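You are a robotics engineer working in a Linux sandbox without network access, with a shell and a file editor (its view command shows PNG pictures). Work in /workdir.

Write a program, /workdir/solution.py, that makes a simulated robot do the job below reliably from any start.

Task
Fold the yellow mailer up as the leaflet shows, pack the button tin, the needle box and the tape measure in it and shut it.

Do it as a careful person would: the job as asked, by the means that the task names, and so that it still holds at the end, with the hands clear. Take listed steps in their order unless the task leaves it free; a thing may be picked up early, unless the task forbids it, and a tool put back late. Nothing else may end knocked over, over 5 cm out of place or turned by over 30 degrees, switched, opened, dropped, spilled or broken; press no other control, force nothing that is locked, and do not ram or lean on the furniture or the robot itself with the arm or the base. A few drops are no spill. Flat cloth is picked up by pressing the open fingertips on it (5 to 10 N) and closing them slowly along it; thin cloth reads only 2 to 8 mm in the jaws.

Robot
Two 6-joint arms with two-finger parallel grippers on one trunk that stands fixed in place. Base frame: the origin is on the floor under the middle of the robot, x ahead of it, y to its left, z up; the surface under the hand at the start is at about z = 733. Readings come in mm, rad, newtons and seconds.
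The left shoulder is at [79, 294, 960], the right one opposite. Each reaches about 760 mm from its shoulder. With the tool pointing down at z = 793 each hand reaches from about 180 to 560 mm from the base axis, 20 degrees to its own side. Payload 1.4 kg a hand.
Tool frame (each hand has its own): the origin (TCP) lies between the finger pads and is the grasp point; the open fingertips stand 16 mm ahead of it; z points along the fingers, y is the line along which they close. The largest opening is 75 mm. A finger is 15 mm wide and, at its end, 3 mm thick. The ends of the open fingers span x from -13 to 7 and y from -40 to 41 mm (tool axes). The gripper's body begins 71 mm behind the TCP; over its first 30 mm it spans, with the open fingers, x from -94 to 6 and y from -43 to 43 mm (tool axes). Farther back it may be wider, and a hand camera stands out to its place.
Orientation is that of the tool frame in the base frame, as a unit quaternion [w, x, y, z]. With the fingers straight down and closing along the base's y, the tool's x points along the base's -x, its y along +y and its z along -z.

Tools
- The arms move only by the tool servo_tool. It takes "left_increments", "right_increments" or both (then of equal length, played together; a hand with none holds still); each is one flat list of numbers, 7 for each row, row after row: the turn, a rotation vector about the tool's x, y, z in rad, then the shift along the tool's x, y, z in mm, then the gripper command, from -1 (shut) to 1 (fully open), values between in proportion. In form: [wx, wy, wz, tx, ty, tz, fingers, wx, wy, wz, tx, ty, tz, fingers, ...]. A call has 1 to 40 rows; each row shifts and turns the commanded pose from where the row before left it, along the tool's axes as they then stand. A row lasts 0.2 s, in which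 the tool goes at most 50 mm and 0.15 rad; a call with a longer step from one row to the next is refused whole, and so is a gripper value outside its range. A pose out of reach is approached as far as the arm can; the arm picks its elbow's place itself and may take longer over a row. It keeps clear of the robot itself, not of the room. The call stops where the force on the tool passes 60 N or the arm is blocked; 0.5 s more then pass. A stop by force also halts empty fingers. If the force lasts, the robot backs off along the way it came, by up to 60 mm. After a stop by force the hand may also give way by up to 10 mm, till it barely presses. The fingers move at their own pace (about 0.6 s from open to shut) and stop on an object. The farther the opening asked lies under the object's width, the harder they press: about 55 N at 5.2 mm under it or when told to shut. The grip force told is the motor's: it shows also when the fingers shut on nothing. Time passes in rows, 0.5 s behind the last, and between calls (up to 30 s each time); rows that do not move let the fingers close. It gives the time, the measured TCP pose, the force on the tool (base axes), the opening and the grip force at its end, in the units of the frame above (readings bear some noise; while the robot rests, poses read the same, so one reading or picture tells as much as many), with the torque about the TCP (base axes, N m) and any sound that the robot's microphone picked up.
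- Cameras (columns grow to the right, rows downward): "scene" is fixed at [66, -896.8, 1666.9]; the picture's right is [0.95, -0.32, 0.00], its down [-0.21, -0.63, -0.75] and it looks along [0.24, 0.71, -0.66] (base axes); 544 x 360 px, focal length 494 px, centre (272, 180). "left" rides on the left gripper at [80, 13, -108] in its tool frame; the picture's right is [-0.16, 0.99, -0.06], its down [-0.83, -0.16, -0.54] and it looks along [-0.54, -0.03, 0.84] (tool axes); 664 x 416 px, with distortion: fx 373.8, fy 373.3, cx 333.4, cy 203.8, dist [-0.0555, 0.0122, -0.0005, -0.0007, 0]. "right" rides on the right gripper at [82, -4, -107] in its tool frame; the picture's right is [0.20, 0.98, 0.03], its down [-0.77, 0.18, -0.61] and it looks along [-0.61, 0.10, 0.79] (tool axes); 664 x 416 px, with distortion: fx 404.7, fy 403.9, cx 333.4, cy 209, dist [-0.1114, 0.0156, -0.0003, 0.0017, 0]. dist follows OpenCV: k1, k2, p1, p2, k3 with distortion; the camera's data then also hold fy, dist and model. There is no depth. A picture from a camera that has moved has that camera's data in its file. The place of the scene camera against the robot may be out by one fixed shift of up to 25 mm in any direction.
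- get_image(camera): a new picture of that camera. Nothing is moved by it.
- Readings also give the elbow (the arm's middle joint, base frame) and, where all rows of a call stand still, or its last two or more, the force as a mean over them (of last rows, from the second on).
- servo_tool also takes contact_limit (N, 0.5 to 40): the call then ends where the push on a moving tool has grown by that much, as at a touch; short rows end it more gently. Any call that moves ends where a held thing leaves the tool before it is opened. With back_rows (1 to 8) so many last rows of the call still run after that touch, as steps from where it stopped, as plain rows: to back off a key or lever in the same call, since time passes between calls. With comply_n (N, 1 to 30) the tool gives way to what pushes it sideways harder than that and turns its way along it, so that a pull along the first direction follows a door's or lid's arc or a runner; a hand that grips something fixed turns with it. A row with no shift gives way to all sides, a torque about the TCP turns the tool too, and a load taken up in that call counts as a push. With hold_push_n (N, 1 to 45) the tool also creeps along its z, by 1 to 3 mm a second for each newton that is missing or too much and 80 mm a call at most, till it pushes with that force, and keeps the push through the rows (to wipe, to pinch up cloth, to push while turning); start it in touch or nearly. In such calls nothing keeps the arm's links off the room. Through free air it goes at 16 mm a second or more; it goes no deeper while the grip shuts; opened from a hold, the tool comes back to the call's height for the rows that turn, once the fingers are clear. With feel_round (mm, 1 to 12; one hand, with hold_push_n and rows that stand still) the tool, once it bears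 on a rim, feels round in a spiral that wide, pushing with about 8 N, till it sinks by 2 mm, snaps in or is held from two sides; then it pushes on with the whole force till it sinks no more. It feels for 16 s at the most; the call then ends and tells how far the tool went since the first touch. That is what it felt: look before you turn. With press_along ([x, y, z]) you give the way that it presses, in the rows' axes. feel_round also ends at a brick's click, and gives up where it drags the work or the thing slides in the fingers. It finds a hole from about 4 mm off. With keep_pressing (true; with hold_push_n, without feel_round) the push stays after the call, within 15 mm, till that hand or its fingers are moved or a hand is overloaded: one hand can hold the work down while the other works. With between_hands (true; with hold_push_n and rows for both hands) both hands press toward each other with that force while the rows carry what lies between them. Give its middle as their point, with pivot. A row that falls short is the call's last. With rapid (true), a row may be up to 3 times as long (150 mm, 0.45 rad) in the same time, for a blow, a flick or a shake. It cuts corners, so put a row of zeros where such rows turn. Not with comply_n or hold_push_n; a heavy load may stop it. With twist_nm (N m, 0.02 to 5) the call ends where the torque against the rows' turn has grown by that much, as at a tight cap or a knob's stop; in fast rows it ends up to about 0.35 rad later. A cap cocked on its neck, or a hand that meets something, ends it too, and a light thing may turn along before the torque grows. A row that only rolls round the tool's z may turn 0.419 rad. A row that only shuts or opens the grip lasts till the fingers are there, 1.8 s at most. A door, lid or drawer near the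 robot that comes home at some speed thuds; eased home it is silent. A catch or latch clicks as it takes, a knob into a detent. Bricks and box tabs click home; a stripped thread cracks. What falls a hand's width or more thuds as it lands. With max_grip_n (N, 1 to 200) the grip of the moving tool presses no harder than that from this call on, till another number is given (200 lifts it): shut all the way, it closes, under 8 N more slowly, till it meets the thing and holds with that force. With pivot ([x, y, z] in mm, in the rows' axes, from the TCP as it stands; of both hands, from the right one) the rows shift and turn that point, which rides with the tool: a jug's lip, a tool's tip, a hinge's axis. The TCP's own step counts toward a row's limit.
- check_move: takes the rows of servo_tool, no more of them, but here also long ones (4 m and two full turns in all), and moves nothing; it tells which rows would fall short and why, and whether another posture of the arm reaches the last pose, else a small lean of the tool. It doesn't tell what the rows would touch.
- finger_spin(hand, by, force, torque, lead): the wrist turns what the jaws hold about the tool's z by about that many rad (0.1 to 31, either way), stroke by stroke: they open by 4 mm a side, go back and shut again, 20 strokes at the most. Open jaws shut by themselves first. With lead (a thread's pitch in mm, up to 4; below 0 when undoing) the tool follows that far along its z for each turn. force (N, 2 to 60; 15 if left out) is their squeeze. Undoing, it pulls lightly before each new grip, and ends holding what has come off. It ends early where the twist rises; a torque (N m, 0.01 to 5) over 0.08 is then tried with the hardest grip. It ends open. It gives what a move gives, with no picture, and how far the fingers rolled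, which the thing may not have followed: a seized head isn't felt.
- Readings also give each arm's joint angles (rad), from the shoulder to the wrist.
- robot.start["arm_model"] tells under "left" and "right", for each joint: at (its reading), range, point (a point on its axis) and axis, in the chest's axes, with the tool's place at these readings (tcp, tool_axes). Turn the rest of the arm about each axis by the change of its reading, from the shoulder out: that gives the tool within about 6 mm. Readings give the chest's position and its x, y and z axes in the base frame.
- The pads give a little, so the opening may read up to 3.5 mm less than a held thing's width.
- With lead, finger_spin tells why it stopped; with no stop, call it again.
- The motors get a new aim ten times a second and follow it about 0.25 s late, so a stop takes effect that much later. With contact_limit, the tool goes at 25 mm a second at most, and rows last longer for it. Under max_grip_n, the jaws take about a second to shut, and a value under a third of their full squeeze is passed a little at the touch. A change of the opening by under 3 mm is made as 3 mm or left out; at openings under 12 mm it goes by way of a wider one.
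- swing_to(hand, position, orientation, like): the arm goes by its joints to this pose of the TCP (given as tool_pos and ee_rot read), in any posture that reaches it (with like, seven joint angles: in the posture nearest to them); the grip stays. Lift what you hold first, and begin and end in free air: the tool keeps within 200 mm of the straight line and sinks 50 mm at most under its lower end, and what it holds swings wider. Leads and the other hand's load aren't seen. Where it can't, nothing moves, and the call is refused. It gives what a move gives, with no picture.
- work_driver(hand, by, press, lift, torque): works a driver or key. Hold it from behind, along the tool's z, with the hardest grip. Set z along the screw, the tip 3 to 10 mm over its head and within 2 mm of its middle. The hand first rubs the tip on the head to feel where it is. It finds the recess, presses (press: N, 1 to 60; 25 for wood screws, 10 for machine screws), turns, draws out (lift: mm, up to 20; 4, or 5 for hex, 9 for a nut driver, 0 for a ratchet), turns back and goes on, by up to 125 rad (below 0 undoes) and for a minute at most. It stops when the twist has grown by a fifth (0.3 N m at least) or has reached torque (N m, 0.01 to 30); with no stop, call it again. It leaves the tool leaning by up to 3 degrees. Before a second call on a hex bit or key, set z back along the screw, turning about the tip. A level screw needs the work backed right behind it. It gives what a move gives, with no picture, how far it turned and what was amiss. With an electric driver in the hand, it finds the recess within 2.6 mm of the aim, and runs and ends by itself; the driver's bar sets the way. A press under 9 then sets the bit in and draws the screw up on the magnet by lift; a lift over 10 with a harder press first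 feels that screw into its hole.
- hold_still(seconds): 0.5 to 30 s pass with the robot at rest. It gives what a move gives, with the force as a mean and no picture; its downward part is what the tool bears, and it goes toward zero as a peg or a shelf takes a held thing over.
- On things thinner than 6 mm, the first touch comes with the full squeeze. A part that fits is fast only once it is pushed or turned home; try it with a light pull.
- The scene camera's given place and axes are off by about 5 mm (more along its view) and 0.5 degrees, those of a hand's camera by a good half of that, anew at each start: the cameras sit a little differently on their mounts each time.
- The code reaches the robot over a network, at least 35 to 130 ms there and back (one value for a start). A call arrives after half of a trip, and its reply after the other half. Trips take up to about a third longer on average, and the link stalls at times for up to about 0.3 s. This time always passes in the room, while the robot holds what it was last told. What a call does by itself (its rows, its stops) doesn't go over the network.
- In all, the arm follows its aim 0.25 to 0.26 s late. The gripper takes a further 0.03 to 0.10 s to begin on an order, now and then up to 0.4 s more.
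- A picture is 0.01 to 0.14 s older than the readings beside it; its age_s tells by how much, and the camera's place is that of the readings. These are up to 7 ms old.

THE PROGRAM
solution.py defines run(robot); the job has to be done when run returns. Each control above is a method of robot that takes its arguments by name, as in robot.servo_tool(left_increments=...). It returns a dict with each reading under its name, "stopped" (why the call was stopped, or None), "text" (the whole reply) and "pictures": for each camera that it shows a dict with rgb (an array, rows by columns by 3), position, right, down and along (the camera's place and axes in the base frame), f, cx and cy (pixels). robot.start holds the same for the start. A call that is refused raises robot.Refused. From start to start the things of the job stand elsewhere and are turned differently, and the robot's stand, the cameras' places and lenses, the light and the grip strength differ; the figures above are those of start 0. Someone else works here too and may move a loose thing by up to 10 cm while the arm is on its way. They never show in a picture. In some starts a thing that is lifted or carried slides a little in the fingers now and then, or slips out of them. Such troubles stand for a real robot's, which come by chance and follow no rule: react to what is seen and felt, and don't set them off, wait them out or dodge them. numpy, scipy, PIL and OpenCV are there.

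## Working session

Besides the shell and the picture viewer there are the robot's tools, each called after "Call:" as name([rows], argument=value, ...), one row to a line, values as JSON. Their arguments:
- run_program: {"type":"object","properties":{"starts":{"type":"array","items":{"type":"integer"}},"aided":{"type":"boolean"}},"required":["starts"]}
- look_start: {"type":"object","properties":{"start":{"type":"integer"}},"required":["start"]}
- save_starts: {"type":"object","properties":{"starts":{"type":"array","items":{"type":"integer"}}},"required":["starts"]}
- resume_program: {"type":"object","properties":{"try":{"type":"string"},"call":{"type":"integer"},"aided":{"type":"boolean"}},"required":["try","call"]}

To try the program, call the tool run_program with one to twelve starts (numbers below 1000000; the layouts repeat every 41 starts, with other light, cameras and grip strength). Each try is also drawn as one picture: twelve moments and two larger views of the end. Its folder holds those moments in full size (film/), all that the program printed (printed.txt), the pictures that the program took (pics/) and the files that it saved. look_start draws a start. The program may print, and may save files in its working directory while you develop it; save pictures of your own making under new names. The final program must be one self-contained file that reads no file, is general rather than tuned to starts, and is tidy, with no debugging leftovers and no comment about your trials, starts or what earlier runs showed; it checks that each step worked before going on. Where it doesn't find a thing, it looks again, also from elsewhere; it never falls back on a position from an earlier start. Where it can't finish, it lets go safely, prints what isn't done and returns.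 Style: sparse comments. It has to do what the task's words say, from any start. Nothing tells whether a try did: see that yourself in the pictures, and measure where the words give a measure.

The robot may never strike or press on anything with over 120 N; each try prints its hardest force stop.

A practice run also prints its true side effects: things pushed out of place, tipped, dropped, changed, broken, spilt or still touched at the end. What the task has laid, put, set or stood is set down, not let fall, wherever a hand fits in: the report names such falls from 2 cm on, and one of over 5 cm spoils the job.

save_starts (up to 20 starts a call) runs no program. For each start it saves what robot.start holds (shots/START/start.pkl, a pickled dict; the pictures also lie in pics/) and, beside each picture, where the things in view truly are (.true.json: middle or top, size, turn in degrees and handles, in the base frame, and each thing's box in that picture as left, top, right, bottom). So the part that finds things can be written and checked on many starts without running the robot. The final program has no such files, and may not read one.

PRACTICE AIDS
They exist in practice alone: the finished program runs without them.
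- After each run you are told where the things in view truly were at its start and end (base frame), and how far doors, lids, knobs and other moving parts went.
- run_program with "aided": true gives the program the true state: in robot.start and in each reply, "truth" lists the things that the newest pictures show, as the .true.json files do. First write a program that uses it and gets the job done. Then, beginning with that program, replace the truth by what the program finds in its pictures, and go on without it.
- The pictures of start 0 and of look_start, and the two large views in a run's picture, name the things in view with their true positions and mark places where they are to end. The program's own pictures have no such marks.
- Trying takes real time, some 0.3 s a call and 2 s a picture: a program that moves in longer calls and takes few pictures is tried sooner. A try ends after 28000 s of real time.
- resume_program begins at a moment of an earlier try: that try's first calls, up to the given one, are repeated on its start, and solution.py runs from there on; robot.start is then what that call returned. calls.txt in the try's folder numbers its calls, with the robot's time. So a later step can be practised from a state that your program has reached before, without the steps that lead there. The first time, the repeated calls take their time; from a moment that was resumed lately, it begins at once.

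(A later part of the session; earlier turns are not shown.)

```bash
cd /workdir && cat src/setup.py src/walls.py src/job.py src/dev2.py
```

```text
MIDDLE = vec(0, 62, 0)
LEANS = [(165, 33), (150, 33), (180, 33), (135, 37), (195, 33), (210, 30), (130, 45), (135, 55), (210, 3)]
CORNERS = [((137, 130, 0), (106, 117, 0)), ((172, 78, 0), (153, 62, 0)), ((172, -78, 0), (153, -62, 0)),
           ((105, 240, 0), (88, 227, 0)), ((0, -130, 0), (0, -108, 0))]


def placed_at(box, middle, yaw):
    x, y, _ = middle - rz(yaw) @ MIDDLE
    return {**box, 'x': x, 'y': y, 'yaw': yaw}


def partway(a, b, t):
    ends = [origin(box) + rz(box['yaw']) @ MIDDLE for box in (a, b)]
    return placed_at(a, ends[0] + t * (ends[1] - ends[0]), a['yaw'] + t * wrap(b['yaw'] - a['yaw']))


def swept(a, b):
    return np.concatenate([carry(frames(partway(a, b, t)), OWNER[::2], EDGE[::2]) for t in np.linspace(0, 1, 30)])


def hover(pose):
    """Where a hand's camera sees well what it would take at this pose."""
    return pose.moved(70 * UP + 65 * unit(pose.R[:, 0] * (1, 1, 0)))


class Setup(Bench):
    """Finds everything, clears the work place and slides the mailer about."""

    def survey(self):
        for _ in range(3):
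            views = self.tour(OVERVIEW + STUDY[::2])
            score, blank = find_blank(views[:2 * len(OVERVIEW)], self.box)
            blank = score > 0.5 and self.sight.study(views, blank)
            if blank:
                self.box = blank
                found = find_things([self.sight.placed(view) for view in views], blank['z'])
                self.things = {name: thing for name, (score, thing) in found.items() if score > 0.45}
                self.table = Table(views, blank, self.things.values())
                if len(self.things) == len(THINGS):
                    return
        raise Trouble('not found: ' + (', '.join(set(THINGS) - set(self.things)) if self.table else 'the mailer'))

    def study(self):
        for _ in range(2):
            blank = self.sight.study(self.tour(STUDY[::-1]), self.box)
            if blank:
                self.box = blank
                return
            self.find_mailer()
        raise Trouble('the pictures of the blank disagree')

    def berth(self, x):
        """The mailer squared up before the robot, as far ahead up to x as there is room for it."""
        for x in np.arange(x, 300, -5.0):
            goal = {**self.box, 'x': x, 'y': 0.0, 'yaw': -90.0}
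            edges = carry(frames(goal), OWNER, EDGE)
            if self.table.room(edges[edges[:, 2] < goal['z'] + 80]) > 24:
                break
        return goal

    def route(self, goal):
        """Places by which the mailer gets to a goal without touching anything fixed."""
        for x in np.arange(goal['x'] + 62, 330, -5.0):
            if self.table.room(vec(x, 0, 0)) > 265:
                break
        stops = [self.box, *(placed_at(goal, vec(x, 0, 0), box['yaw']) for box in (self.box, goal)), goal]
        return stops[next((k for k in (3, 2) if self.passable(stops[k])), 1):]

    def passable(self, goal):
        return self.table.room(swept(self.box, goal)) >= min(18, self.table.room(swept(self.box, self.box)) - 4)

    def track(self, s, points):
        """Poses that take the shut fingertips along the table through these points, if the arm can."""
        leans = [self.fixed(s, UP, (toward - 180, toward, tilt), 0).R for toward, tilt in LEANS]
        path = []
        for p, step in zip(points, np.diff(points, axis=0, prepend=points[:1])):
            poses = (Pose(p + 2 * UP, R, 0, 3.2 * np.sign(step @ step) * unit(step + 1e-9) - 3 * UP) for R in leans)
            path.append(next((pose for pose in poses if self.rig.reaches(HAND[s], pose, pose.moved(70 * UP))), None))
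            if not path[-1] or self.table.depth(p) < 10:
                return None
        return path

    def push(self, paths):
        self.go({s: [*self.rig.detour(HAND[s], path[0].moved(70 * UP)), path[0].moved(8 * UP)]
                 for s, path in paths.items()})
        self.go({s: path[0] for s, path in paths.items()}, 30)
        self.go(paths, 60, rest=2)
        self.go({s: [self.at(s).moved(gap=0), self.at(s).moved(70 * UP, 0)] for s in paths})

    def steer(self, goal):
        """Takes the flat blank toward a goal with a fingertip in each of the notches between ear and wing."""
        off = wrap(self.box['yaw'] + 90)
        for k in (1, -1):
            if k * (abs(off) - 90) > 12:
                continue
            end = {**goal, 'yaw': np.sign(off) * 85 - 90} if k < 0 and goal['yaw'] != self.box['yaw'] else goal
            stages = [(self.box, (124, 125, 0))] + [(partway(self.box, end, t), (100, 116, 0)) for t in np.linspace(0, 1, 9)]
            paths = {s: self.track(s, [origin(box) + rz(box['yaw']) @ (vec(k * s, 1, 1) * p) for box, p in stages])
                     for s in HAND}
            if all(paths.values()):
                self.push(paths)
                self.box = dict(end)
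                return True
        return False

    def shove(self):
        """Pushes the flat blank toward the work place with one hand, from a corner through its middle."""
        M, options = rz(self.box['yaw']), []
        wanted = vec(WORK + 30, 0, self.box['z']) - origin(self.box) - M @ MIDDLE
        for entry, corner in CORNERS:
            for m in (vec(1, 1, 1), vec(-1, 1, 1)):
                way = M @ unit(vec(0, 55, 0) - m * corner)
                shift, points = way * min(80, way @ wanted), [origin(self.box) + M @ (m * p) for p in (entry, corner)]
                for s in HAND if way @ unit(wanted) > 0.3 else ():
                    path = self.track(s, points + [points[1] + shift])
                    goal = {**self.box, 'x': self.box['x'] + shift[0], 'y': self.box['y'] + shift[1]}
                    if path and self.passable(goal):
                        options.append((shift @ wanted - s * points[0][1], {s: path}, goal))
        if not options:
            raise Trouble('the mailer is out of reach')
        _, paths, goal = max(options, key=lambda option: option[0])
        self.push(paths)
        self.box = goal

    def square_up(self):
        for n in range(12):
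            goal = self.berth(WORK)
            stops = self.route(goal)
            self.clear(np.concatenate([swept(a, b) for a, b in zip([self.box] + stops, stops)]))
            self.find_mailer()
            if np.linalg.norm(origin(goal) - origin(self.box)) < 9 + n and abs(wrap(self.box['yaw'] + 90)) < 3 + n / 2:
                self.box['yaw'] = wrap(self.box['yaw'] + 90) - 90
                return
            if not self.steer(self.route(goal)[0]):
                self.shove()
        raise Trouble('the mailer will not slide into place')

    def advance(self, x):
        """Pushes the mailer ahead or back by the edges of its side walls, which still lie flat."""
        for _ in range(3):
            goal = self.berth(x)
            if abs(goal['x'] - self.box['x']) < 10:
                return
            k = np.sign(goal['x'] - self.box['x'])
            self.push({s: self.track(s, [origin(box) + rz(box['yaw']) @ vec(185 * s, -k * y, 0)
                                         for box, y in ((self.box, 75), (goal, 57))]) for s in HAND})
            self.box.update(x=goal['x'], yaw=-90.0)
            self.find_mailer()

    def in_the_way(self, p, sweep):
        return (abs(p[1]) < 365 - 0.8 * max(0, p[0] - 520)
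                or np.linalg.norm(sweep[:, :2] - p[:2], axis=1).min() < 65)

    def clear(self, sweep):
        for _ in range(8):
            names = [name for name, thing in self.things.items() if self.in_the_way(thing.p, sweep)]
            if not names:
                return
            self.put_aside(max(names, key=lambda name: abs(self.things[name].p[1])), sweep)
        raise Trouble('the work place cannot be cleared')

    def grasp_at(self, thing, bearing, tilt, lean=0):
        gap = min(75, 2 * thing.half[1] + 26)
        R = rz(bearing) @ rx(lean) @ stance(0, 180, tilt)
        return Pose(thing.p + (6 + gap / 2 * abs(R[2, 1])) * UP, R, gap)

    def grasps(self, thing, tilts, leans=(0, 12, -12, 22, -22)):
        """The ways to take a thing, best first: side, the camera's bearing, tilt and pose."""
        others = np.concatenate([t.outline() for t in self.things.values() if t.name != thing.name]
                                + [[t.p] for t in self.things.values() if t.name != thing.name])
        options = []
        for s in HAND:
            home = np.degrees(np.arctan2(-300 * s - thing.p[1], 60 - thing.p[0]))
            for bearing in home + np.arange(-105, 106, 15) if thing.round else (thing.yaw, thing.yaw + 180):
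                for rank, tilt in enumerate(tilts):
                    for lean in leans:
                        pose = self.grasp_at(thing, bearing, tilt, lean)
                        near = abs((others - thing.p) @ rz(bearing))[:, :2] - (24, pose.gap / 2 + 12)
                        cost = (abs(wrap(bearing - home)) / 90 + rank + abs(lean) / 3 + s * thing.p[1] / 30
                                + max(0, 8 - near.max(1).min()))
                        options.append((cost, s, bearing, tilt, pose))
        return (option[1:] for option in sorted(options, key=lambda o: o[0])
                if self.rig.reaches(HAND[option[1]], option[4], hover(option[4])))

    def sighted(self, thing, views, z=None):
        masks = [~tones(view, self.box['z']).bare & (view.card == 0) for view in views]
        if z is None:
            near = (np.linalg.norm((GRID - thing.p)[..., :2], axis=2) < 130) & (self.table.distance > 10)
            score, seen = find_things(views, self.box['z'], near)[thing.name]
            guess = seen if score > 0.45 else thing
        else:
            guess = Thing(thing.name, vec(*thing.p[:2], z), thing.yaw)
        seen, share = fit_thing(views, masks, guess)
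        return seen if share > 0.85 else None

    def seek(self, name):
        for stops in (OVERVIEW, OVERVIEW[::-1]):
            score, self.things[name] = find_things(self.tour(stops), self.box['z'], self.table.distance > 10)[name]
            if score > 0.45:
                return self.park(*HAND)
        raise Trouble('the %s is not to be found' % name)

    def pick(self, name, plan):
        """Takes a thing in the way that plan chooses for it as it is last seen; gives that choice."""
        for _ in range(6):
            thing = self.things[name]
            choice = plan(thing)
            if not choice:
                return None
            s, pose = choice[:2]
            self.park(-s)
            self.lift(s)
            self.go({s: self.rig.detour(HAND[s], hover(pose))}, 180)
            seen = self.sighted(thing, self.views(s))
            if not seen:
                self.seek(name)
                continue
            self.things[name], twist = seen, 0 if seen.round else wrap(2 * (seen.yaw - thing.yaw)) / 2
            if np.linalg.norm(seen.p - thing.p) > 10 or abs(twist) > 8:
                continue
            pose = Pose(pose.p + seen.p - thing.p, rz(twist) @ pose.R, pose.gap)
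            self.go({s: [pose.moved(36 * UP), pose.moved(6 * UP)]}, 70)
            self.go({s: pose.moved(-4 * UP, push=-5 * UP)}, 30, rest=2)
            # The touch tells the table's height here, and with it a close picture places the thing exactly.
            rise = self.at(s).p[2] + 4 - pose.p[2]
            close = rise < 13 and self.sighted(seen, self.views(s), seen.p[2] + rise)
            if close and np.linalg.norm((close.p - seen.p)[:2]) < 18:
                self.go({s: pose.moved(close.p - seen.p)}, 40, rest=1)
                self.rig.settle(HAND[s], within=1.5)
                if abs(self.grip(s, force=14) / (2 * seen.half[1]) - 0.97) < 0.2:
                    return choice
            self.grip(s, pose.gap)
            self.lift(s)
        raise Trouble('the %s cannot be picked up' % name)

    def put_aside(self, name, sweep):
        """Sets a thing down beside the work place, turned so that it is easy to take again."""
        spots = [vec(x, y * s, self.box['z']) for x in range(260, 560, 20) for y in range(385, 560, 20) for s in HAND]
        spots = [p for p in spots if self.table.depth(p) > 70 and self.table.room(p) > 90
                 and np.linalg.norm(sweep[:, :2] - p[:2], axis=1).min() > 80
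                 and all(np.linalg.norm(t.p - p) > 100 for t in self.things.values() if t.name != name)]

        def plan(thing):
            for s, _, tilt, pose in self.grasps(thing, (20, 30, 10, 40, 0, -10)):
                for p in sorted(spots, key=lambda p: np.linalg.norm(p - thing.p) + 2 * abs(p[0] - 400))[:60]:
                    home = np.degrees(np.arctan2(-300 * s - p[1], 60 - p[0]))
                    down = self.grasp_at(Thing(name, p), home, tilt).moved(gap=0)
                    if self.rig.reaches(HAND[s], down):
                        return s, pose, down, Thing(name, p, home)

        choice = self.pick(name, plan)
        if not choice:
            raise Trouble('the %s is out of reach' % name)
        s, pose, down, self.things[name] = choice
        try:
            self.go({s: [self.aim(s).moved(36 * UP), down.moved(36 * UP), down.moved(8 * UP)]}, 100)
            self.go({s: down.moved(push=-2 * UP)}, 30)
        except Trouble as why:
            print(name + ':', why)
        self.grip(s, pose.gap)
        self.go({s: [self.aim(s).moved(36 * UP), hover(self.aim(s))]})
        seen = self.sighted(self.things[name], self.views(s))
        if seen:
            self.things[name] = seen
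        else:
            self.seek(name)


class Walls(Setup):
    """Folds the tray. A crease springs back by about a third, so each is bent well past where it is to stand."""

    def hold(self, s, x, y, axes, push=(0, 0, -20)):
        self.lift(s)
        self.go({s: [self.pose(s, (x, y, 93), axes), self.pose(s, (x, y, 11), axes)]})
        self.go({s: [self.pose(s, (x, y, 4), axes, push=force) for force in ((0, 0, 0), push * UP, push)]}, 30)

    def crease_back_ear(self, s):
        ear, upright, most = HAND[s] + ' back ear', (-90, 180, 7), 140

        def rim(x, z, push=(0, 0, 0)):
            return self.pose(s, (x, 81, z), upright, 60, (1, 0, 0), push)

        def prying(a, force):
            (c, n), lift = cs(a), min(a / 25, 1)
            return rim(95 + 54 * c, 1 + 54 * n, (-force * c - lift * n, 0, lift * c - force * n))

        def face(a, force=0.0):
            c, n = cs(a)
            return self.pose(s, (95 + 36 * c + 1.5 * n, 81, 1.5 + 36 * n - 1.5 * c), upright, 45, (1, 0, 0),
                             (-force * n, 0, force * c))

        self.find_mailer({ear: (0, 120)})
        self.hold(-s, 30, 81, (-90, 180, 35))
        for force in (6, 8, 4.5, 7, 9):
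            self.go({s: rim(159, 70)})
            self.look([s], {ear: (0, 120)})
            if self.box[ear] < 25:
                self.go({s: rim(154, 8)})
                self.go({s: [rim(153, 0, (0, 0, -2)), rim(149, 0, (-2, 0, -4)), rim(149, 0, (-force, 0, -4))]}, 25)
                self.go({s: [prying(a, force) for a in np.linspace(0, 30, 5)]}, 50, rest=1)
                self.go({s: [rim(130, 28, (-2, 0, 0)), face(70, 2.2)]}, 50)
            else:
                self.go({s: [rim(159, 28), face(70)]}, 60)
            self.go({s: [face(a, 2.2) for a in np.linspace(90, most, 4)]}, 50)
            self.rig.wait(6)
            self.go({s: [face(110), face(80), face(80).moved(50 * UP), rim(159, 90)]}, 70)
            self.look([s], {ear: (0, 120)})
            if self.box[ear] > 76:
                return self.park(-s)
            if self.box[ear] > 50:
                most = min(170, most + (86 - self.box[ear]) / 0.7)
        raise Trouble('the %s does not stand up' % ear)

    def take_ear(self, s, r=19, out=None):
        """Pinches a back ear, as a handle for the back wall."""
        def pinch():
            (c, n), t = cs(self.box['back']), out or 24 + self.box['back'] / 9
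            return self.pose(s, (95, 59 + r * c - t * n, 1.5 + r * n + t * c), (-90, 90, 3), 30)

        self.go({s: pinch().moved(self.way(s, 0, -self.box['back'] / 3, 60))})
        self.go({s: pinch()})
        if not 0.8 < self.grip(s) < 7:
            raise Trouble('the back ear is not in the fingers')
        return self.aim(s)

    def raise_back(self, s):
        self.find_mailer({'back': (0, 90)})
        self.hold(-s, 15, 8, (0, 175, 33))
        for _ in range(6):
            start = self.box['back']
            if start > 36:
                return self.park(-s)
            pinch = self.take_ear(s)
            self.go({s: [self.swung(pinch, (0, 59, 1.5), rx(a), rx(start + a) @ vec(0, -0.8, 0.5) * min(a / 5, 4))
                         for a in np.linspace(0, 50, 8)]}, 60)
            self.rig.wait(5)
            self.go({s: [self.swung(pinch, (0, 59, 1.5), rx(a)) for a in (35, 17)]}, 60)
            self.let_go(s)
            self.park(s)
            self.look([s], {'back': (0, 90)})
        raise Trouble('the back wall does not stand up')

    def start_front(self, s):
        """Holds the front wall down and tips the rest up, so that a finger fits under the wall afterwards."""
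        for _ in range(3):
            self.find_mailer({'front': (0, 60), 'back': (10, 90)})
            if self.box['front'] > 11:
                return
            self.advance(max(WORK + 30, self.table.front + 110))
            self.hold(-s, 10, -90, (0, 170, 33))
            pinch = self.take_ear(s)
            self.go({s: [self.swung(pinch, (0, -59, 1.5), rx(a), rx(a) @ vec(0, -0.4, 0.9) * min(a / 8, 2.3))
                         for a in np.linspace(0, 50, 8)]}, 70)
            self.rig.wait(5)
            self.go({s: [self.swung(pinch, (0, -59, 1.5), rx(a)) for a in (35, 20)]}, 60)
            self.lift(-s, 70)
            self.go({s: pinch}, 60)
            self.let_go(s)
        raise Trouble('the front wall stays flat')

    def raise_front(self, s):
        def face(a, r=44):
            c, n = cs(a)
            axes = 0, np.interp(a, (50, 110), (90, 115)), 38
            return self.pose(s, (36, -59 - r * c - 4 * n, 1.5 + r * n - 4 * c), axes), self.way(s, 0, n, c)

        most = 143
        self.find_mailer({'front': (0, 100)})
        for _ in range(4):
            start = self.box['front']
            under = max(8, start - 25)
            self.go({s: [face(under, 62)[0].moved(90 * UP), face(under, 62)[0], face(under + 1, 48)[0]]})
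            self.hold(-s, 15, 44, (0, 180, 33), (0, -3, -26))
            self.rig.bear(HAND[s], [face(a) for a in np.linspace(start, most, 8)], 2)
            self.rig.wait(6)
            self.go({s: [face(a)[0] for a in (110, 85, 60)]}, 60)
            self.find_mailer({'front': (0, 110), 'back': (10, 90)})
            if self.box['front'] > 76:
                return self.advance(max(WORK, self.table.front + 72))
            if self.box['front'] > 50:
                most = min(152, most + (82 - self.box['front']) / 0.7)
        raise Trouble('the front wall does not stand up')

    def clamp_front(self, s):
        def pinch(z, gap, force=0):
            return self.pose(s, (50 + 0.3 * (z - 25), -60.5, z), (0, 180, 28), gap, push=(0, 0, -force))

        self.lift(s)
        self.go({s: [pinch(100, 44), pinch(25, 44)]})
        if not 0.8 < self.grip(s) < 7:
            raise Trouble('the front wall is not in the fingers')
        self.go({s: pinch(25, 0, 18)})

    def sweep_front_ear(self, s):
        def face(a, force=0.0):
            c, n = cs(a)
            return self.pose(s, (95 + 27 * c + 7 * n, -59.5 + 27 * n - 7 * c, 36), (np.clip(a - 185, -150, -95), 0, 0),
                             push=(-force * n, force * c, 0))

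        ear, most = HAND[s] + ' front ear', 143
        self.find_mailer({'front': (50, 110), ear: (0, 120)})
        self.clamp_front(-s)
        for _ in range(4):
            self.look([s], {'front': (70, 100)})
            start = self.box[ear]
            self.go({s: [face(start - 25).moved(60 * UP), face(start - 25)]})
            self.go({s: [face(a, min((a - start) / 20, 2.5)) for a in np.linspace(start, most, 8)]}, 60)
            self.rig.wait(6)
            self.go({s: [face(110), face(70), face(70).moved(50 * UP)]}, 70)
            self.park(s)
            self.look([s], {ear: (0, 130)})
            if self.box[ear] > 78:
                return self.let_go(-s)
            if self.box[ear] > 50:
                most = min(165, most + (88 - self.box[ear]) / 0.7)
        raise Trouble('the %s does not stay in' % ear)


class Job(Walls):
    def test(self):
        k=1
        for st,gap in(((-30,0,0),0),((-30,0,0),50),((-30,150,3),0),((-30,150,15),0),((-30,150,33),0),((-30,150,-12),0),((-60,210,15),0),((-30,150,55),0)):
            c=vec(470,-85,self.box['z']+3+st[2]/10);R=self.fixed(1,UP,st,0).R
            q=lambda y,z,F=(0,0,0):Pose(c+(0,k*y,z),R,gap,F)
            self.go({1:[q(-20,60),q(-20,6)]});self.go({1:q(-20,0,(0,0,-5))},30)
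            self.go({1:[q(-20,0,(0,2*k,-5)),q(20,0,(0,2*k,-5))]},40,rest=1)
            log(st,gap);peek(self,'x','right')
            self.lift(1,60);k=-k
    def steps(self):
        return [(self.survey,), (self.test,)]


import pickle,os,sys,io,traceback,time
np.set_printoptions(precision=1,suppress=True,linewidth=200)
NAME={k:'yellow mailer '+{'front':'front wall','back':'back wall','tuck':'tuck flap'}.get(k,k.replace('outer','outer wall').replace('inner','inner wall').replace('top','wall top').replace('wing','lid wing')) for k in CREASES}
SHORT=lambda k:''.join({'left':'L','right':'R','front':'f','back':'b','ear':'E','outer':'o','inner':'i','top':'t','wing':'W'}.get(w,w) for w in k.split())
I=lambda v:'('+','.join('%d'%round(x) for x in v)+')'
LOG=open('log.txt','w',1)
def log(*a): print(*a,file=LOG)
class Spy:
    def __init__(s,robot): s.r=robot;s.n=0;s.start=robot.start;s.Refused=robot.Refused;s.T={};s.told={};s.off=None;s.t=0
    def __getattr__(s,k):
        def f(**kw):
            s.n+=1;r=getattr(s.r,k)(**kw);s.t=r.get('t',s.t)
            if k=='get_image': s.T.update({t['name']:t for t in r.get('truth') or []})
            else:
                notes=[l for l in r['text'].split('\n') if l and not l.startswith(('left_','right_','left joints','right joints','chest','t:','truth'))]
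                if notes: log('  !',s.n,str(notes)[:250])
            return r
        return f
def dump(o,f):
    class P(pickle.Pickler):
        def persistent_id(s,x): return 'robot' if isinstance(x,Spy) else x.__name__ if isinstance(x,type) and globals().get(x.__name__) is x else None
    with open(f,'wb') as h: P(h).dump(o)
def undump(f,spy):
    class U(pickle.Unpickler):
        def persistent_load(s,x): return spy if x=='robot' else globals()[x]
    return U(open(f,'rb')).load()
def tell(j,tag,est=()):
    spy=j.rig.robot;T=spy.T;m=T.get('yellow mailer');o=[]
    for k in CREASES:
        a=T.get(NAME[k],{}).get('now')
        if k in est: o.append('%s=%s~%.0f'%(SHORT(k),'' if a is None else '%.0f'%a,j.box[k]));spy.told[k]=a or 0
        elif a is not None and abs(a-spy.told.get(k,0))>1.9: o.append('%s=%.0f'%(SHORT(k),a));spy.told[k]=a
    b=vec(*(j.box[k] for k in PLACE));o.append('box'+I(b))
    if m:
        e=b-(*m['centre'][:2],m['yaw']);e[2]=wrap(e[2])
        if tag in('survey','study'): spy.off=e
        o.append('err'+I(e-(0 if spy.off is None else spy.off))+(' tilt%d'%m['tilt'] if m['tilt'] else ''))
    for s,h in HAND.items():
        e=(j.at(s).p-j.aim(s).p)@rz(j.box['yaw'])
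        if np.linalg.norm(e)>3.5 or j.aim(s).push.any(): o.append('%s e%s P%s g%.0f'%(h[0],I(e),I(j.aim(s).push@rz(j.box['yaw'])),j.at(s).gap))
    log('%4d %4ds %s:'%(spy.n,spy.t,tag),*o)
def peek(j,tag,*cams):
    if j.rig.robot.T:
        for c in cams or('scene',): j.rig.robot.get_image(camera=c)
        tell(j,tag)
look0,go0,sighted0,bear0=Bench.look,Bench.go,Setup.sighted,Rig.bear
def look(j,sides,ranges={},**k):
    tag=sys._getframe(1).f_code.co_name;before=dict(j.box);views0=j.views;got=[]
    j.views=lambda *s:got.extend(views0(*s)) or got[-len(s):]
    try: fit=look0(j,sides,ranges,**k);tag+=' %d %.2f'%(fit.met,fit.share);return fit
    except Trouble: tag+=' FAILED';raise
    finally:
        del j.views;tell(j,tag,ranges)
        dump(dict(before=before,after=dict(j.box),ranges=ranges,T=j.rig.robot.T,off=j.rig.robot.off,tints=j.sight.tints,views=[dict(hand=v.hand,p=v.p,R=v.R,f=v.f,c=v.c,dist=v.dist,free=np.packbits(v.free>0)) for v in got]),'look%04d.pkl'%j.rig.robot.n)
def go(j,*a,**k):
    f=sys._getframe(1);go0(j,*a,**k)
    if f.f_code.co_name in TRACE: peek(j,'  %s+%d'%(f.f_code.co_name,f.f_lineno-f.f_code.co_firstlineno),*CAMS)
def sighted(j,thing,*a):
    r=sighted0(j,thing,*a);t=j.rig.robot.T.get(thing.name);log('%4d  '%j.rig.robot.n,thing.name,I(thing.p),'seen',r and I([*r.p,r.yaw]),t and 'true'+I([*(t['centre']+j.rig.robot.off*(1,1,0)),t['yaw'],t['tilt']]));return r
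def bear(g,*a,**k):
    r=bear0(g,*a,**k);log('      bear %.1f'%r);return r
Bench.look,Bench.go,Setup.sighted,Rig.bear=look,go,sighted,bear
print0=print
def print(*a,**k): print0(*a,**k) if 'file' in k else print0('  >>',*a,file=LOG)
def run(robot):
    spy=Spy(robot);start=os.getcwd().split('start')[-1].split('_')[0];done=0;t0=time.time()
    key=lambda r:np.r_[r['left_tool_pos'],r['right_tool_pos'],r['t']]
    if robot.start['t']>0:
        f=min(('/workdir/ck2/'+k for k in os.listdir('/workdir/ck2') if k.split('_')[0]==start),key=lambda k:abs(np.array(k[:-4].split('_')[1:],float)-key(robot.start)).sum())
        j,done,d=undump(f,spy);spy.__dict__.update(d);log('resumed',f,key(robot.start))
    else: j=Job(spy)
    try:
        for i,(step,*args) in enumerate(j.steps()):
            if i<done: continue
            name=step.__name__;j.perform(step,*args) if hasattr(j,'perform') else step(*args)
            j.rig.wait(.5);tell(j,name);log('CK',i,name,*args,'call',spy.n);os.makedirs('/workdir/ck2',exist_ok=True)
            dump((j,i+1,{k:spy.__dict__[k] for k in('n','T','told','off')}),'/workdir/ck2/%s_%s.pkl'%(start,'_'.join('%.1f'%x for x in key(j.rig.last))))
            if i==STOP: break
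    except Exception: log(traceback.format_exc()[-700:]);peek(j,'end','left','right','scene')
    log('real %ds'%(time.time()-t0))
```

```bash
cd /workdir && cat src/e13_full.py src/box.py src/arm.py
```

```text
HAND={1:'right',-1:'left'}
def cs(a): return np.cos(np.radians(a)),np.sin(np.radians(a))
def run(robot):
    d=Dev(robot);g=d.rig;Q=d.Q
    W=lambda s,*v:d.M@(vec(s,1,1)*v)
    A=lambda k,dflt=0:d.T.get('yellow mailer '+k,{}).get('now',dflt)
    def wait(t): g.last=d.robot.hold_still(seconds=t)
    def hold(s,x,y,st=(-90,180,35),z=3,F=20,Fy=0):
        h=HAND[s];up(s,100)
        g.go({h:[Q(s,(x,y,z+90),st),Q(s,(x,y,z+8),st)]})
        g.go({h:[Q(s,(x,y,z+1),st),Q(s,(x,y,z+1),st,F=(0,0,-F)),Q(s,(x,y,z+1),st,F=(0,Fy,-F))]},30)
    def up(s,z=70,x=0):
        h=HAND[s];g.go({h:[g.aim[h].moved(),g.aim[h].moved(d.M@(s*x,0,max(0,d.o[2]+z-g.aim[h].p[2])))]})
    def park(s): up(s,100);g.go({HAND[s]:Q(s,(170,-20,150),(-90,180,15),74)})
    def about(p,c,R,F=(0,0,0)):
        c=d.o+d.M@c;R=d.M@R@d.M.T
        return Pose(c+R@(p.p-c),R@p.R,p.gap,d.M@vec(*F))
    def pry(s,hinge,edge,y,top,N=6):
        h=HAND[s];q=lambda p,F=(0,0,0):Q(s,p,(-90,180,7),60,(1,0,0),F);L=edge-hinge
        g.go({h:[q((edge+10,y,70)),q((edge+5,y,8))]})
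        g.go({h:[q((edge+4,y,0),(0,0,-2)),q((edge,y,0),(-2,0,-4)),q((edge,y,0),(-N,0,-4))]},25)
        def arc(a,r,F=0,T=0):
            c,n=cs(a);return q((hinge+r*c,y,1+r*n),(-F*c-T*n,0,-F*n+T*c))
        g.go({h:[arc(a,L,N,min(a,25)/25) for a in np.linspace(0,top,5)]},50,rest=1);d.see('pry',h,hands=[h])
    def ear(s):
        park(s);hold(-s,30,81);h=HAND[s]
        pry(s,95,149,81,30)
        def arc(a,r=36,T=0):
            c,n=cs(a);return Q(s,(95+r*c+1.5*n,81,1.5+r*n-1.5*c),(-90,180,7),45,(1,0,0),(-T*n,0,T*c))
        g.go({h:[Q(s,(130,81,28),(-90,180,7),60,(1,0,0),(-2,0,0))]+[arc(a,T=2.2) for a in (70,90,110,125,140)]},50);wait(6);d.see('over',h,hands=[h])
        g.go({h:[arc(110),arc(80),arc(80).moved((0,0,50))]},70);d.see('rel',h,hands=[])
    def take(s,a,tilt=3,r=19,t=None):
        h=HAND[s];c,n=cs(a);t=t or 24+a/9
        p=Q(s,(95,59+r*c-t*n,1.5+r*n+t*c),(-90,90,tilt),30)
        g.go({h:[p.moved(W(s,0,-a/3,60)),p]});g.go({h:p.moved(gap=0)},rest=3)
        return p.moved(gap=0)
    def drop(s,n=0):
        h=HAND[s];g.go({h:g.aim[h].moved()},rest=2);p=g.aim[h].moved(gap=30);g.go({h:[p,p,p.moved(-50*p.R[:,2])]})
    def back(s):
        park(s);hold(-s,15,8,(0,175,33));h=HAND[s]
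        for a,b in((0,50),(20,70),(36,86)):
            p=take(s,a);d.see('took',h,hands=[h])
            g.go({h:[about(p,vec(0,59,1.5),rx(t),rx(a+t)@vec(0,-.8,.5)*min(t/5,4)) for t in np.linspace(0,b-a,8)]},60);wait(5);d.see(b,h,'scene',hands=[h])
            g.go({h:[about(p,vec(0,59,1.5),rx(b-a-t)) for t in (15,33)]},60);drop(s);d.see('rel',h,'scene',hands=[])
    def drag(x,y):
        up(1);up(-1);st=(-90,90,15)
        both=lambda z,F=(0,0,0):{HAND[s]:Q(s,(135,-20,z),st).moved(push=F) for s in HAND}
        g.go(both(90));g.go(both(8));g.go(both(2,(0,0,-4)),30)
        v=vec(x,y,d.o[2])-d.o;d.o=d.o+v+5*unit(v);d.M=rz(-90)
        g.go(both(2,vec(0,0,-4)+2*unit(v)),50,rest=2);g.go(both(2));g.go(both(90));d.see('drag','left','right',frame=True,hands=[])
    def start(s):
        park(s);hold(-s,10,-90,(0,170,33));h=HAND[s]
        p=take(s,A('back wall',50),5)
        g.go({h:[about(p,vec(0,-59,1.5),rx(t),rx(t)@vec(0,-.4,.9)*min(t/8,2.3)) for t in np.linspace(0,50,8)]},70);wait(5);d.see('tilt',h,'scene')
        g.go({h:[about(p,vec(0,-59,1.5),rx(t)) for t in (35,20)]},60)
        up(-s);g.go({h:p},60);drop(s);d.see('rel',h,'scene',hands=[])
    def front(s):
        park(-s);h=HAND[s]
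        def arc(a,r=44):
            c,n=cs(a);return Q(s,(33,-59-r*c-4*n,1.5+r*n-4*c),(0,np.interp(a,(50,110),(90,115)),38)),W(s,0,n,c)
        p=arc(8,57)[0]
        g.go({h:[p.moved((0,0,90)),p,arc(9,48)[0]]});hold(-s,15,44,(0,180,33),F=26,Fy=-3);d.see('in',h,hands=[h])
        a0=20
        for a in (143,):
            print(g.bear(h,[arc(t) for t in np.linspace(a0,a,8)],2));wait(6);d.see(a,h,'scene')
            g.go({h:[arc(t)[0] for t in (a-30,a-55,a-75)]},60);d.see('rel',h,hands=[]);a0=a-40
    def sweep(s):
        park(s);clamp(-s);h=HAND[s]
        def arc(a,r=27,T=0):
            c,n=cs(a);return Q(s,(95+r*c+7*n,-59.5+r*n-7*c,36),(np.clip(a-185,-150,-95),0,0),0,F=(-T*n,T*c,0))
        p=arc(-25)
        g.go({h:[p.moved((0,0,60)),p]})
        g.go({h:[arc(a,T=min(a/20,2.5)) for a in np.linspace(0,143,8)]},60);wait(6);d.see('over',h,hands=[h])
        g.go({h:[arc(110),arc(70),arc(70).moved((0,0,50))]},70);d.see('rel',h,hands=[])
    def chainpt(o,t,r,off):
        F=fold({'right outer':o,'right top':t/2,'right inner':t/2});R,p=F['right inner']
        return R@vec(160.1+r,0,-off)+p,R[:,2]
    def clamp(s):
        h=HAND[s];up(s,100);q=lambda z,gap,F=0:Q(s,(50+(z-25)*.3,-60.5,z),(0,180,28),gap,F=(0,0,-F))
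        g.go({h:[q(100,40),q(25,40)]});g.go({h:q(25,0)},rest=3);g.go({h:q(25,0,18)});d.see('clamp',h,hands=[h])
    def prop(s):
        park(s);park(-s);h=HAND[s];a=A('back wall',40)
        p=take(s,a,3,25,27)
        g.go({h:[about(p,vec(0,59,1.5),rx(t),(0,0,-min(2+t/3,9))) for t in np.linspace(0,91-a,8)]},50)
        g.go({h:g.aim[h].moved(push=(0,0,-16))});d.see('prop',h,'scene',HAND[-s],frame=True)
    def roll(s):
        h=HAND[s]
        def arc(o,t,r,tilt,gap,T):
            p,n=chainpt(o,t,r,1.5+2.5*max(0,cs(o+t)[1]));return Q(s,p,rx(28)@stance(-90,180,tilt),gap,(-1,0,0),T*n)
        o=HAND[-s];b=g.aim[o];g.go({o:about(b,vec(-98*s,0,0),ry(-5*s),(0,0,-10))});d.see('tip',h)
        p=arc(3,0,40,40,0,0)
        g.go({h:[p.moved(W(s,25,0,70)),p.moved(W(s,25,0,0)),p]});d.see('in',h)
        g.go({h:arc(14,2,35,38,0,0),o:b},50)
        g.go({h:[arc(25,5,30,35,0,.5),arc(45,15,30,25,30,1),arc(65,20,30,25,60,1.4),arc(88,28,30,25,60,1.7)]},60);d.see('a',h,hands=[h])
        g.go({h:[arc(90,60,30,25,55,4),arc(90,90,30,25,48,4.5)]},40);d.see('b',h,HAND[-s])
        g.go({h:[arc(90,112,31,20,42,5),arc(90,135,33,15,36,5)]},40);d.see('c',h,HAND[-s])
        low=lambda z,gap,tilt=0,F=(0,0,0):Q(s,(101,0,z),rx(24)@stance(-90,180,tilt),gap,(1,0,0),F)
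        g.go({h:[low(20,34,6,(2,0,-4)),low(9,33,0,(2,0,-3))]},40,rest=2);d.see('d',h,HAND[-s])
        g.go({h:low(9,16,0).moved(gap=33)})
    def lock(s):
        h=HAND[s]
        def tell(t): d.see(t,h,hands=[h]);print('   ',g.last[h+'_grasp_force'],g.last[h+'_opening'],A(h+' outer wall'),A(h+' wall top'),A(h+' inner wall'))
        g.play({h:[g.aim[h].moved(gap=0)]*4});tell('hard')
        g.play({h:[g.aim[h].moved(gap=14)]*2});tell('14')
        q=lambda z,gap,F=(0,0,0):Q(s,(95,-2,z),(-90,90,27),gap,F=F)
        g.go({h:q(14,14)});tell('up')
        g.play({h:[g.aim[h].moved(gap=0)]*8},max_grip_n=10);tell('soft')
        for F in (8,16,24):
            g.go({h:q(14,0,(3,0,-F))},rest=3);tell(-F)
        g.go({h:g.at(h).moved(gap=0)},rest=2)
        g.go({h:g.aim[h].moved(gap=35)},rest=2,max_grip_n=200);tell('rel')
    def wall(s):
        h=HAND[s];up(s,90);q=lambda z,gap,F=0:Q(s,(95,-(z-25)*.45,z),(-90,90,26),gap,F=(0,0,-F))
        g.go({h:[q(80,36),q(25,36)]});g.go({h:q(25,0)},rest=3);g.go({h:q(25,0,16)});d.see('wall',h,hands=[h])
    def on(panel,ang,p):
        R,t=fold(dict(ang,back=90))[panel];return R@vec(*p)+t,R
    def wingp(s,w,gap=0,r=26,F=(0,0,0)):
        p,R=on('right wing',{'right wing':w},(87+r,114+78+max(0,r-26)*.8,0))
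        return Q(s,p,rx(A('back wall',88)-90)@stance(-w,180-w,52),gap,F=F)
    def tuckp(s,th=0,t=0,gap=0,out=0,F=(0,0,0),tilt=50):
        p,R=on('tuck',{'lid':th,'tuck':t},(58+out*.77,228.7+19+out*.64,0))
        return Q(s,p,rx(th+t)@stance(0,180,tilt),gap,F=F)
    def aside(s): g.go({HAND[s]:Q(s,(200,20,200),(-20,180,45),40)})
    def free():
        drop(1);up(1,190);up(-1,190);aside(1);aside(-1);d.see('free','left','right','scene',frame=True,hands=[])
    def wing(s):
        h,o=HAND[s],HAND[-s]
        g.go({o:[tuckp(-s,gap=40,out=60),tuckp(-s,gap=40)],h:[wingp(s,0,40,70),wingp(s,0,40)]});g.go({o:tuckp(-s),h:wingp(s,0)},rest=3)
        g.go({o:tuckp(-s,F=(0,0,-7))});d.see('pinch','left','right')
        g.go({h:[wingp(s,w) for w in range(10,116,15)]});wait(3);d.see('115',h,'scene')
        g.go({h:[wingp(s,w) for w in (100,85,70)]});g.go({h:[wingp(s,70,30),wingp(s,68,30,75)]});d.see('rel',h,'scene')
        def q(x,gap,F=0,z=66):
            p,R=on('lid',{},(x,114+z,-6));return Q(s,p,rx(A('back wall',88)-90)@stance(0,180,55),gap,(0,1,0),(-F,0,0))
        g.go({h:[q(150,40,0,110),q(118,39)]})
        H=lambda F:tuckp(-s,F=(-F,0,-7))
        g.go({h:[q(104,38,1),q(92,37,3)],o:[H(1),H(3)]},40)
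        g.go({h:q(55,35,3),o:H(3)},40);d.see('in',h,'scene')
        g.go({h:q(45,26,1),o:H(1)},40);wait(5);d.see('sq',h,'scene')
        g.go({h:[q(48,48),q(55,70),q(120,70),q(150,70,0,110)],o:H(0)},70);d.see('rel',h,'scene')
        drop(-s);aside(1);aside(-1);d.see('free','left','right','scene',frame=True,hands=[])
    def tuck(s):
        h=HAND[s];clamp(-s)
        g.go({h:[tuckp(s,gap=40,out=60),tuckp(s,gap=40)]});g.go({h:tuckp(s)},rest=3)
        g.go({h:[tuckp(s,-t/6,t,F=(0,min(t/10,3),0)) for t in np.linspace(10,94,7)]},60);d.see('94',h,'scene')
        g.go({h:[tuckp(s,-8,75,F=(0,1.5,0)),tuckp(s,0,50)]});drop(s);aside(s);drop(-s);d.see('rel',h,'scene',frame=True,hands=[])
    def tp(s,th,t,k=1,off=0,help=0,r=33):
        p,R=on('tuck',{'lid':th,'tuck':t},(12,228.7+r,-1.5));n=R[:,2];S=stance(-10,np.interp(th+t,(90,150),(160,120)),45);c,sn=cs(t)
        N=np.clip(5.7*(t-45),0,250)/r;T=(min(8.7*th,165+th)-help-N*(r+114.7*c))/114.7/sn
        return Q(s,p-n*(off+abs(n@S)@(6,2.5,0)),S,0,F=k*(N*n+T*R[:,1]))
    def straddle(s,th,N=0,B=0,off=0,gap=54):
        S=stance(-54,180,57);j=S[:,1]*np.sign(S[1,1])*gap;c,sn=cs(th);n=vec(0,c,sn)
        y=60.5+6*abs(S[1,0])-j[1];z=56.5+(1.5+6*abs(S[:,0]@n)-(y-59)*c)/sn
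        return Q(s,vec(15-j[0],y+off,z+off),S,gap,(0,-1,0),-N*n-vec(0,B,0))
    def lower(s):
        h,o=HAND[s],HAND[-s];up(-s,100,30);aside(-s)
        g.go({h:[tuckp(s,0,45,gap=40,out=60),tuckp(s,0,45,gap=40)]});g.go({h:tuckp(s,0,45)},rest=3)
        g.go({h:[tuckp(s,0,45,F=(0,0,-6)),tuckp(s,15,45,F=(0,0,-5)),tuckp(s,29,45,F=(0,0,-3.5))]},50);d.see('a',h,'scene')
        g.go({o:[tp(-s,29,45,0,50),tp(-s,29,45,0,10)]});g.go({o:tp(-s,29,45,0).moved(push=(0,0,-2))},30);d.see('b',o,'scene')
        g.go({h:tuckp(s,29,45)});g.go({h:[tuckp(s,29,45,gap=30)]*2+[tuckp(s,29,45,gap=30).moved(W(s,70,0,0))]});d.see('c',o,'scene')
        g.go({h:straddle(s,55,off=15).moved(W(s,150,0,30))})
        for th,t in((35,56),(45,57),(55,58)):
            g.go({o:tp(-s,th,t)},50);d.see((th,t),h,'scene',o,hands=[o])
        g.go({h:[straddle(s,55,off=18),straddle(s,55,off=6)]});d.see('str',h,'scene',o)
    def shut(s):
        h,o=HAND[s],HAND[-s]
        for th,t,M in((55,58,0),(55,72,0),(55,86,20),(56,98,100),(58,107,170),(64,107,190),(70,106,200),(75,102,220)):
            p=tp(-s,th,t,help=M);N=M/35
            g.go({o:p,h:straddle(s,th,N,max(0,(d.M.T@p.push)[1]-N*cs(th)[0]-.5))},40);d.see((th,t),h,'scene',o)
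    def home(s):
        h,o=HAND[s],HAND[-s]
        g.go({h:straddle(s,76,10,0),o:tp(-s,70,104,.6,help=200)},40);d.see('a',o,'scene')
        g.go({h:straddle(s,78,10,0),o:tp(-s,68,90,0,5)},40);d.see('b',o,'scene')
        q=lambda y,z,F=0:Q(-s,(12,y,z),(-30,150,30),0,F=(0,0,-F))
        g.go({o:[q(-85,110),q(-45,110)]});d.see('c',o,'scene')
        for z,F in((80,2),(70,3),(62,4),(60,8),(60,16)):
            g.go({o:q(-45,z,F)},40,rest=2);d.see((z,F),o,'scene')
            if z==70: g.go({h:[straddle(s,78),straddle(s,78,off=10),straddle(s,78,off=10).moved(W(s,120,0,60))]})
        g.go({o:[q(-45,62),q(-45,130)]},60);d.see('up',o,'scene');wait(20);d.see('late',o,'scene')
    def peek(s):
        h=HAND[s];up(s,110);g.go({h:Q(s,(40,-5,70),(-150,30,8),74)});d.see('peek',h,hands=[])
    def seat(s,n=0):
        h=HAND[s];up(s,70);d.see('up',h,hands=[])
        q=lambda z,F=0:Q(s,(89.5,-4,z),(-90,90,27),0,F=(0,0,-F))
        g.go({h:[q(70),q(63)]})
        for F in (6,20,28):
            g.go({h:q(59,F)},rest=3);d.see(F,h,hands=[h]);print(A('right outer wall'),A('right wall top'),A('right inner wall'))
        g.go({h:[q(59),q(90)]});d.see('up',h,hands=[])
    d.step(drag,360,0)
    d.step(ear,1)
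    d.step(ear,-1)
    d.step(back,-1)
    d.step(drag,430,0)
    d.step(start,-1)
    d.step(front,1)
    if A('front wall',90)<70: return d.save()
    d.step(sweep,1)
    d.step(drop,-1)
    d.step(sweep,-1)
    d.step(drop,1)
    d.step(prop,-1)
    d.step(roll,1)
    d.step(lock,1)
    d.step(seat,1)
    d.step(seat,1,2)
    d.step(wall,1)
    d.step(drop,-1,2)
    d.step(park,-1)
    d.step(roll,-1)
    d.step(lock,-1)
    d.step(seat,-1)
    d.step(free)
    d.step(wing,1)
    d.step(wing,-1)
    d.step(tuck,1)
    d.step(lower,1)
    d.step(shut,1)
    d.step(home,1)
    d.save()


def pattern():
    """The mailer's panels: parent, direction away from the crease, the crease's distance, outline."""
    def whole(*half):
        return [*half, *[(-x, y) for x, y in half[::-1]]]

    panels = {
        'base': (None, (0, 0), 0, whole((98.3, -59), (98.3, 59))),
        'front': ('base', (0, -1), 59, whole((4, -103.8), (8.5, -107.5), (10.5, -113.5), (95, -113.5), (95, -59))),
        'back': ('base', (0, 1), 59, whole((95, 59), (95, 114))),
        'lid': ('back', (0, 1), 114, whole((87, 114), (87, 228.7))),
        'tuck': ('lid', (0, 1), 228.7, whole((82, 228.7), (82, 257), (79.3, 267), (72, 274.3), (62, 277)))}
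    ear = [(95, 62.3), (145.7, 62.3), (149, 66), (149, 95.7), (123.7, 109.7), (95, 111.7)]
    side = {
        'outer': ('base', 98.3, [(98.3, -60), (153.3, -60), (153.3, 60), (98.3, 60)]),
        'top': ('outer', 153.3, [(153.3, -56), (160.1, -56), (160.1, 56), (153.3, 56)]),
        'inner': ('top', 160.1, [(160.1, -55.7), (211.7, -53), (211.7, 53), (160.1, 55.7)]),
        'back ear': ('back', 95, ear),
        'front ear': ('front', 95, [(x, -y) for x, y in ear[::-1]]),
        'wing': ('lid', 87, [(87, 116.7), (95, 118), (105, 124.3), (116.7, 138.3), (132, 165), (132, 205.7),
                             (87, 221.4)])}
    for hand, s in (('right', 1), ('left', -1)):
        for name, (parent, crease, outline) in side.items():
            panels[hand + ' ' + name] = (parent if parent in panels else hand + ' ' + parent, (s, 0), crease,
                                         [(s * x, y) for x, y in outline[::s]])
    return {k: (parent, vec(*u, 0), crease, np.c_[outline, np.zeros(len(outline))])
            for k, (parent, u, crease, outline) in panels.items()}


PANELS = pattern()
CREASES = [k for k in PANELS if k != 'base']
UP = vec(0, 0, 1)


def fold(angles):
    """For each panel the axes and shift that take its flat points into the mailer's frame."""
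    out = {'base': (np.eye(3), vec(0, 0, 1.5))}
    for k in CREASES:
        parent, u, crease, _ = PANELS[k]
        R, t = out[parent]
        H = turn(np.radians(angles.get(k, 0.0)) * vec(u[1], -u[0], 0))
        out[k] = R @ H, t + crease * R @ (u - H @ u)
    return out


# Expected size of an arm's reading errors: joint zeros, gains and sags (deg), link lengths,
# base shift and lean, tool shift, camera shift and lean.
ERRORS = np.r_[[2.5] * 6, [0.6] * 6, [0.5] * 6, [1.5] * 3, [8] * 3, [0.8] * 3, [1] * 3, [3] * 3, [0.4] * 3]
DRAG = np.radians([0.11, 0.45, 0.42, 0.28, 0.26, 0.26])
STIFFNESS = vec(78, 78, 78, 10.5, 10.5, 10) * 1000
FLEX = vec(0.25, 0.08, 0.08, 0.07, 0.07, 0.12)


class Arm:
    """Relates what an arm's motors read to where its tool truly is."""

    def __init__(self, hand):
        self.hand = hand
        self.errors = np.zeros(len(ERRORS))

    def terms(self, q):
        P, A, _, R = chain(self.hand, q)
        spots = np.array([(P[1] + P[2]) / 2, (P[2] + P[3]) / 2, (P[3] + P[4]) / 2,
                          P[4] + 30 * R[:, 2], P[4] + 80 * R[:, 2]])
        weight = vec(13.7, 9.8, 4.4, 3.9, 6.9) / 1000
        lever = np.array([weight[max(j - 1, 0):] @ (spots[max(j - 1, 0):] - P[j]) for j in range(6)])
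        load = (lever[:, 0] * A[:, 1] - lever[:, 1] * A[:, 0]) / vec(1, 8, 6, 1, 1, 1)
        return np.array([np.ones(6), q - vec(0.6, 0.7, 1.5, 0.7, 1.57, 0), load - vec(0, 0.8, 0.8, 0, 0, 0)])

    def true(self, q, errors=None, terms=None):
        e = self.errors if errors is None else errors
        terms = self.terms(q) if terms is None else terms
        P, _, p, R = chain(self.hand, q + np.radians((e[:18].reshape(3, 6) * terms).sum(0)))
        p = p + (e[18:21] / vec(264, FORE, 74)) @ (P[2:5] - P[1:4]) + R @ e[27:30]
        B = turn(np.radians(e[24:27]))
        return B @ (p - vec(400, 0, 750)) + vec(400, 0, 750) + e[21:24], B @ R

    def joints(self, p, R):
        """The readings at which the tool truly has this pose, and the room to the limits."""
        a, A = p, R
        for _ in range(3):
            b, B = self.true(solve_arm(self.hand, a, A)[0])
            a, A = a + p - b, R @ B.T @ A
        return solve_arm(self.hand, a, A)

    def camera(self, q, mount, errors=None, terms=None):
        e = self.errors if errors is None else errors
        p, R = self.true(q, e, terms)
        return p + R @ (mount[0] + e[30:33]), R @ turn(np.radians(e[33:])) @ mount[1]

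    def solids(self, q, gap):
        """Corners of convex solids around the fingers, the hand, its camera and the links."""
        p, R = self.true(q)
        finger = np.array([(x, gap / 2 + y, z) for z, back, thick in ((16, -6, 3), (-32, -50, 20), (-58, -92, 27))
                           for x in (6, back) for y in (0, thick)])
        cube = np.array([(x, y, z) for x in (-1, 1) for y in (-1, 1) for z in (-1, 1)])
        parts = [finger, finger * (1, -1, 1), cube * (50, 70, 20) + (-44, 0, -79), cube * 15 + (88, 0, -122)]
        P = chain(self.hand, q)[0]
        ends = [*P[1:5], p + R @ vec(-44, 0, -110)]
        ball = np.r_[np.eye(3), -np.eye(3), cube / 3 ** 0.5]
        return [part @ R.T + p for part in parts] + [np.r_[a + 48 * ball, b + 44 * ball] for a, b in zip(ends, ends[1:])]
```

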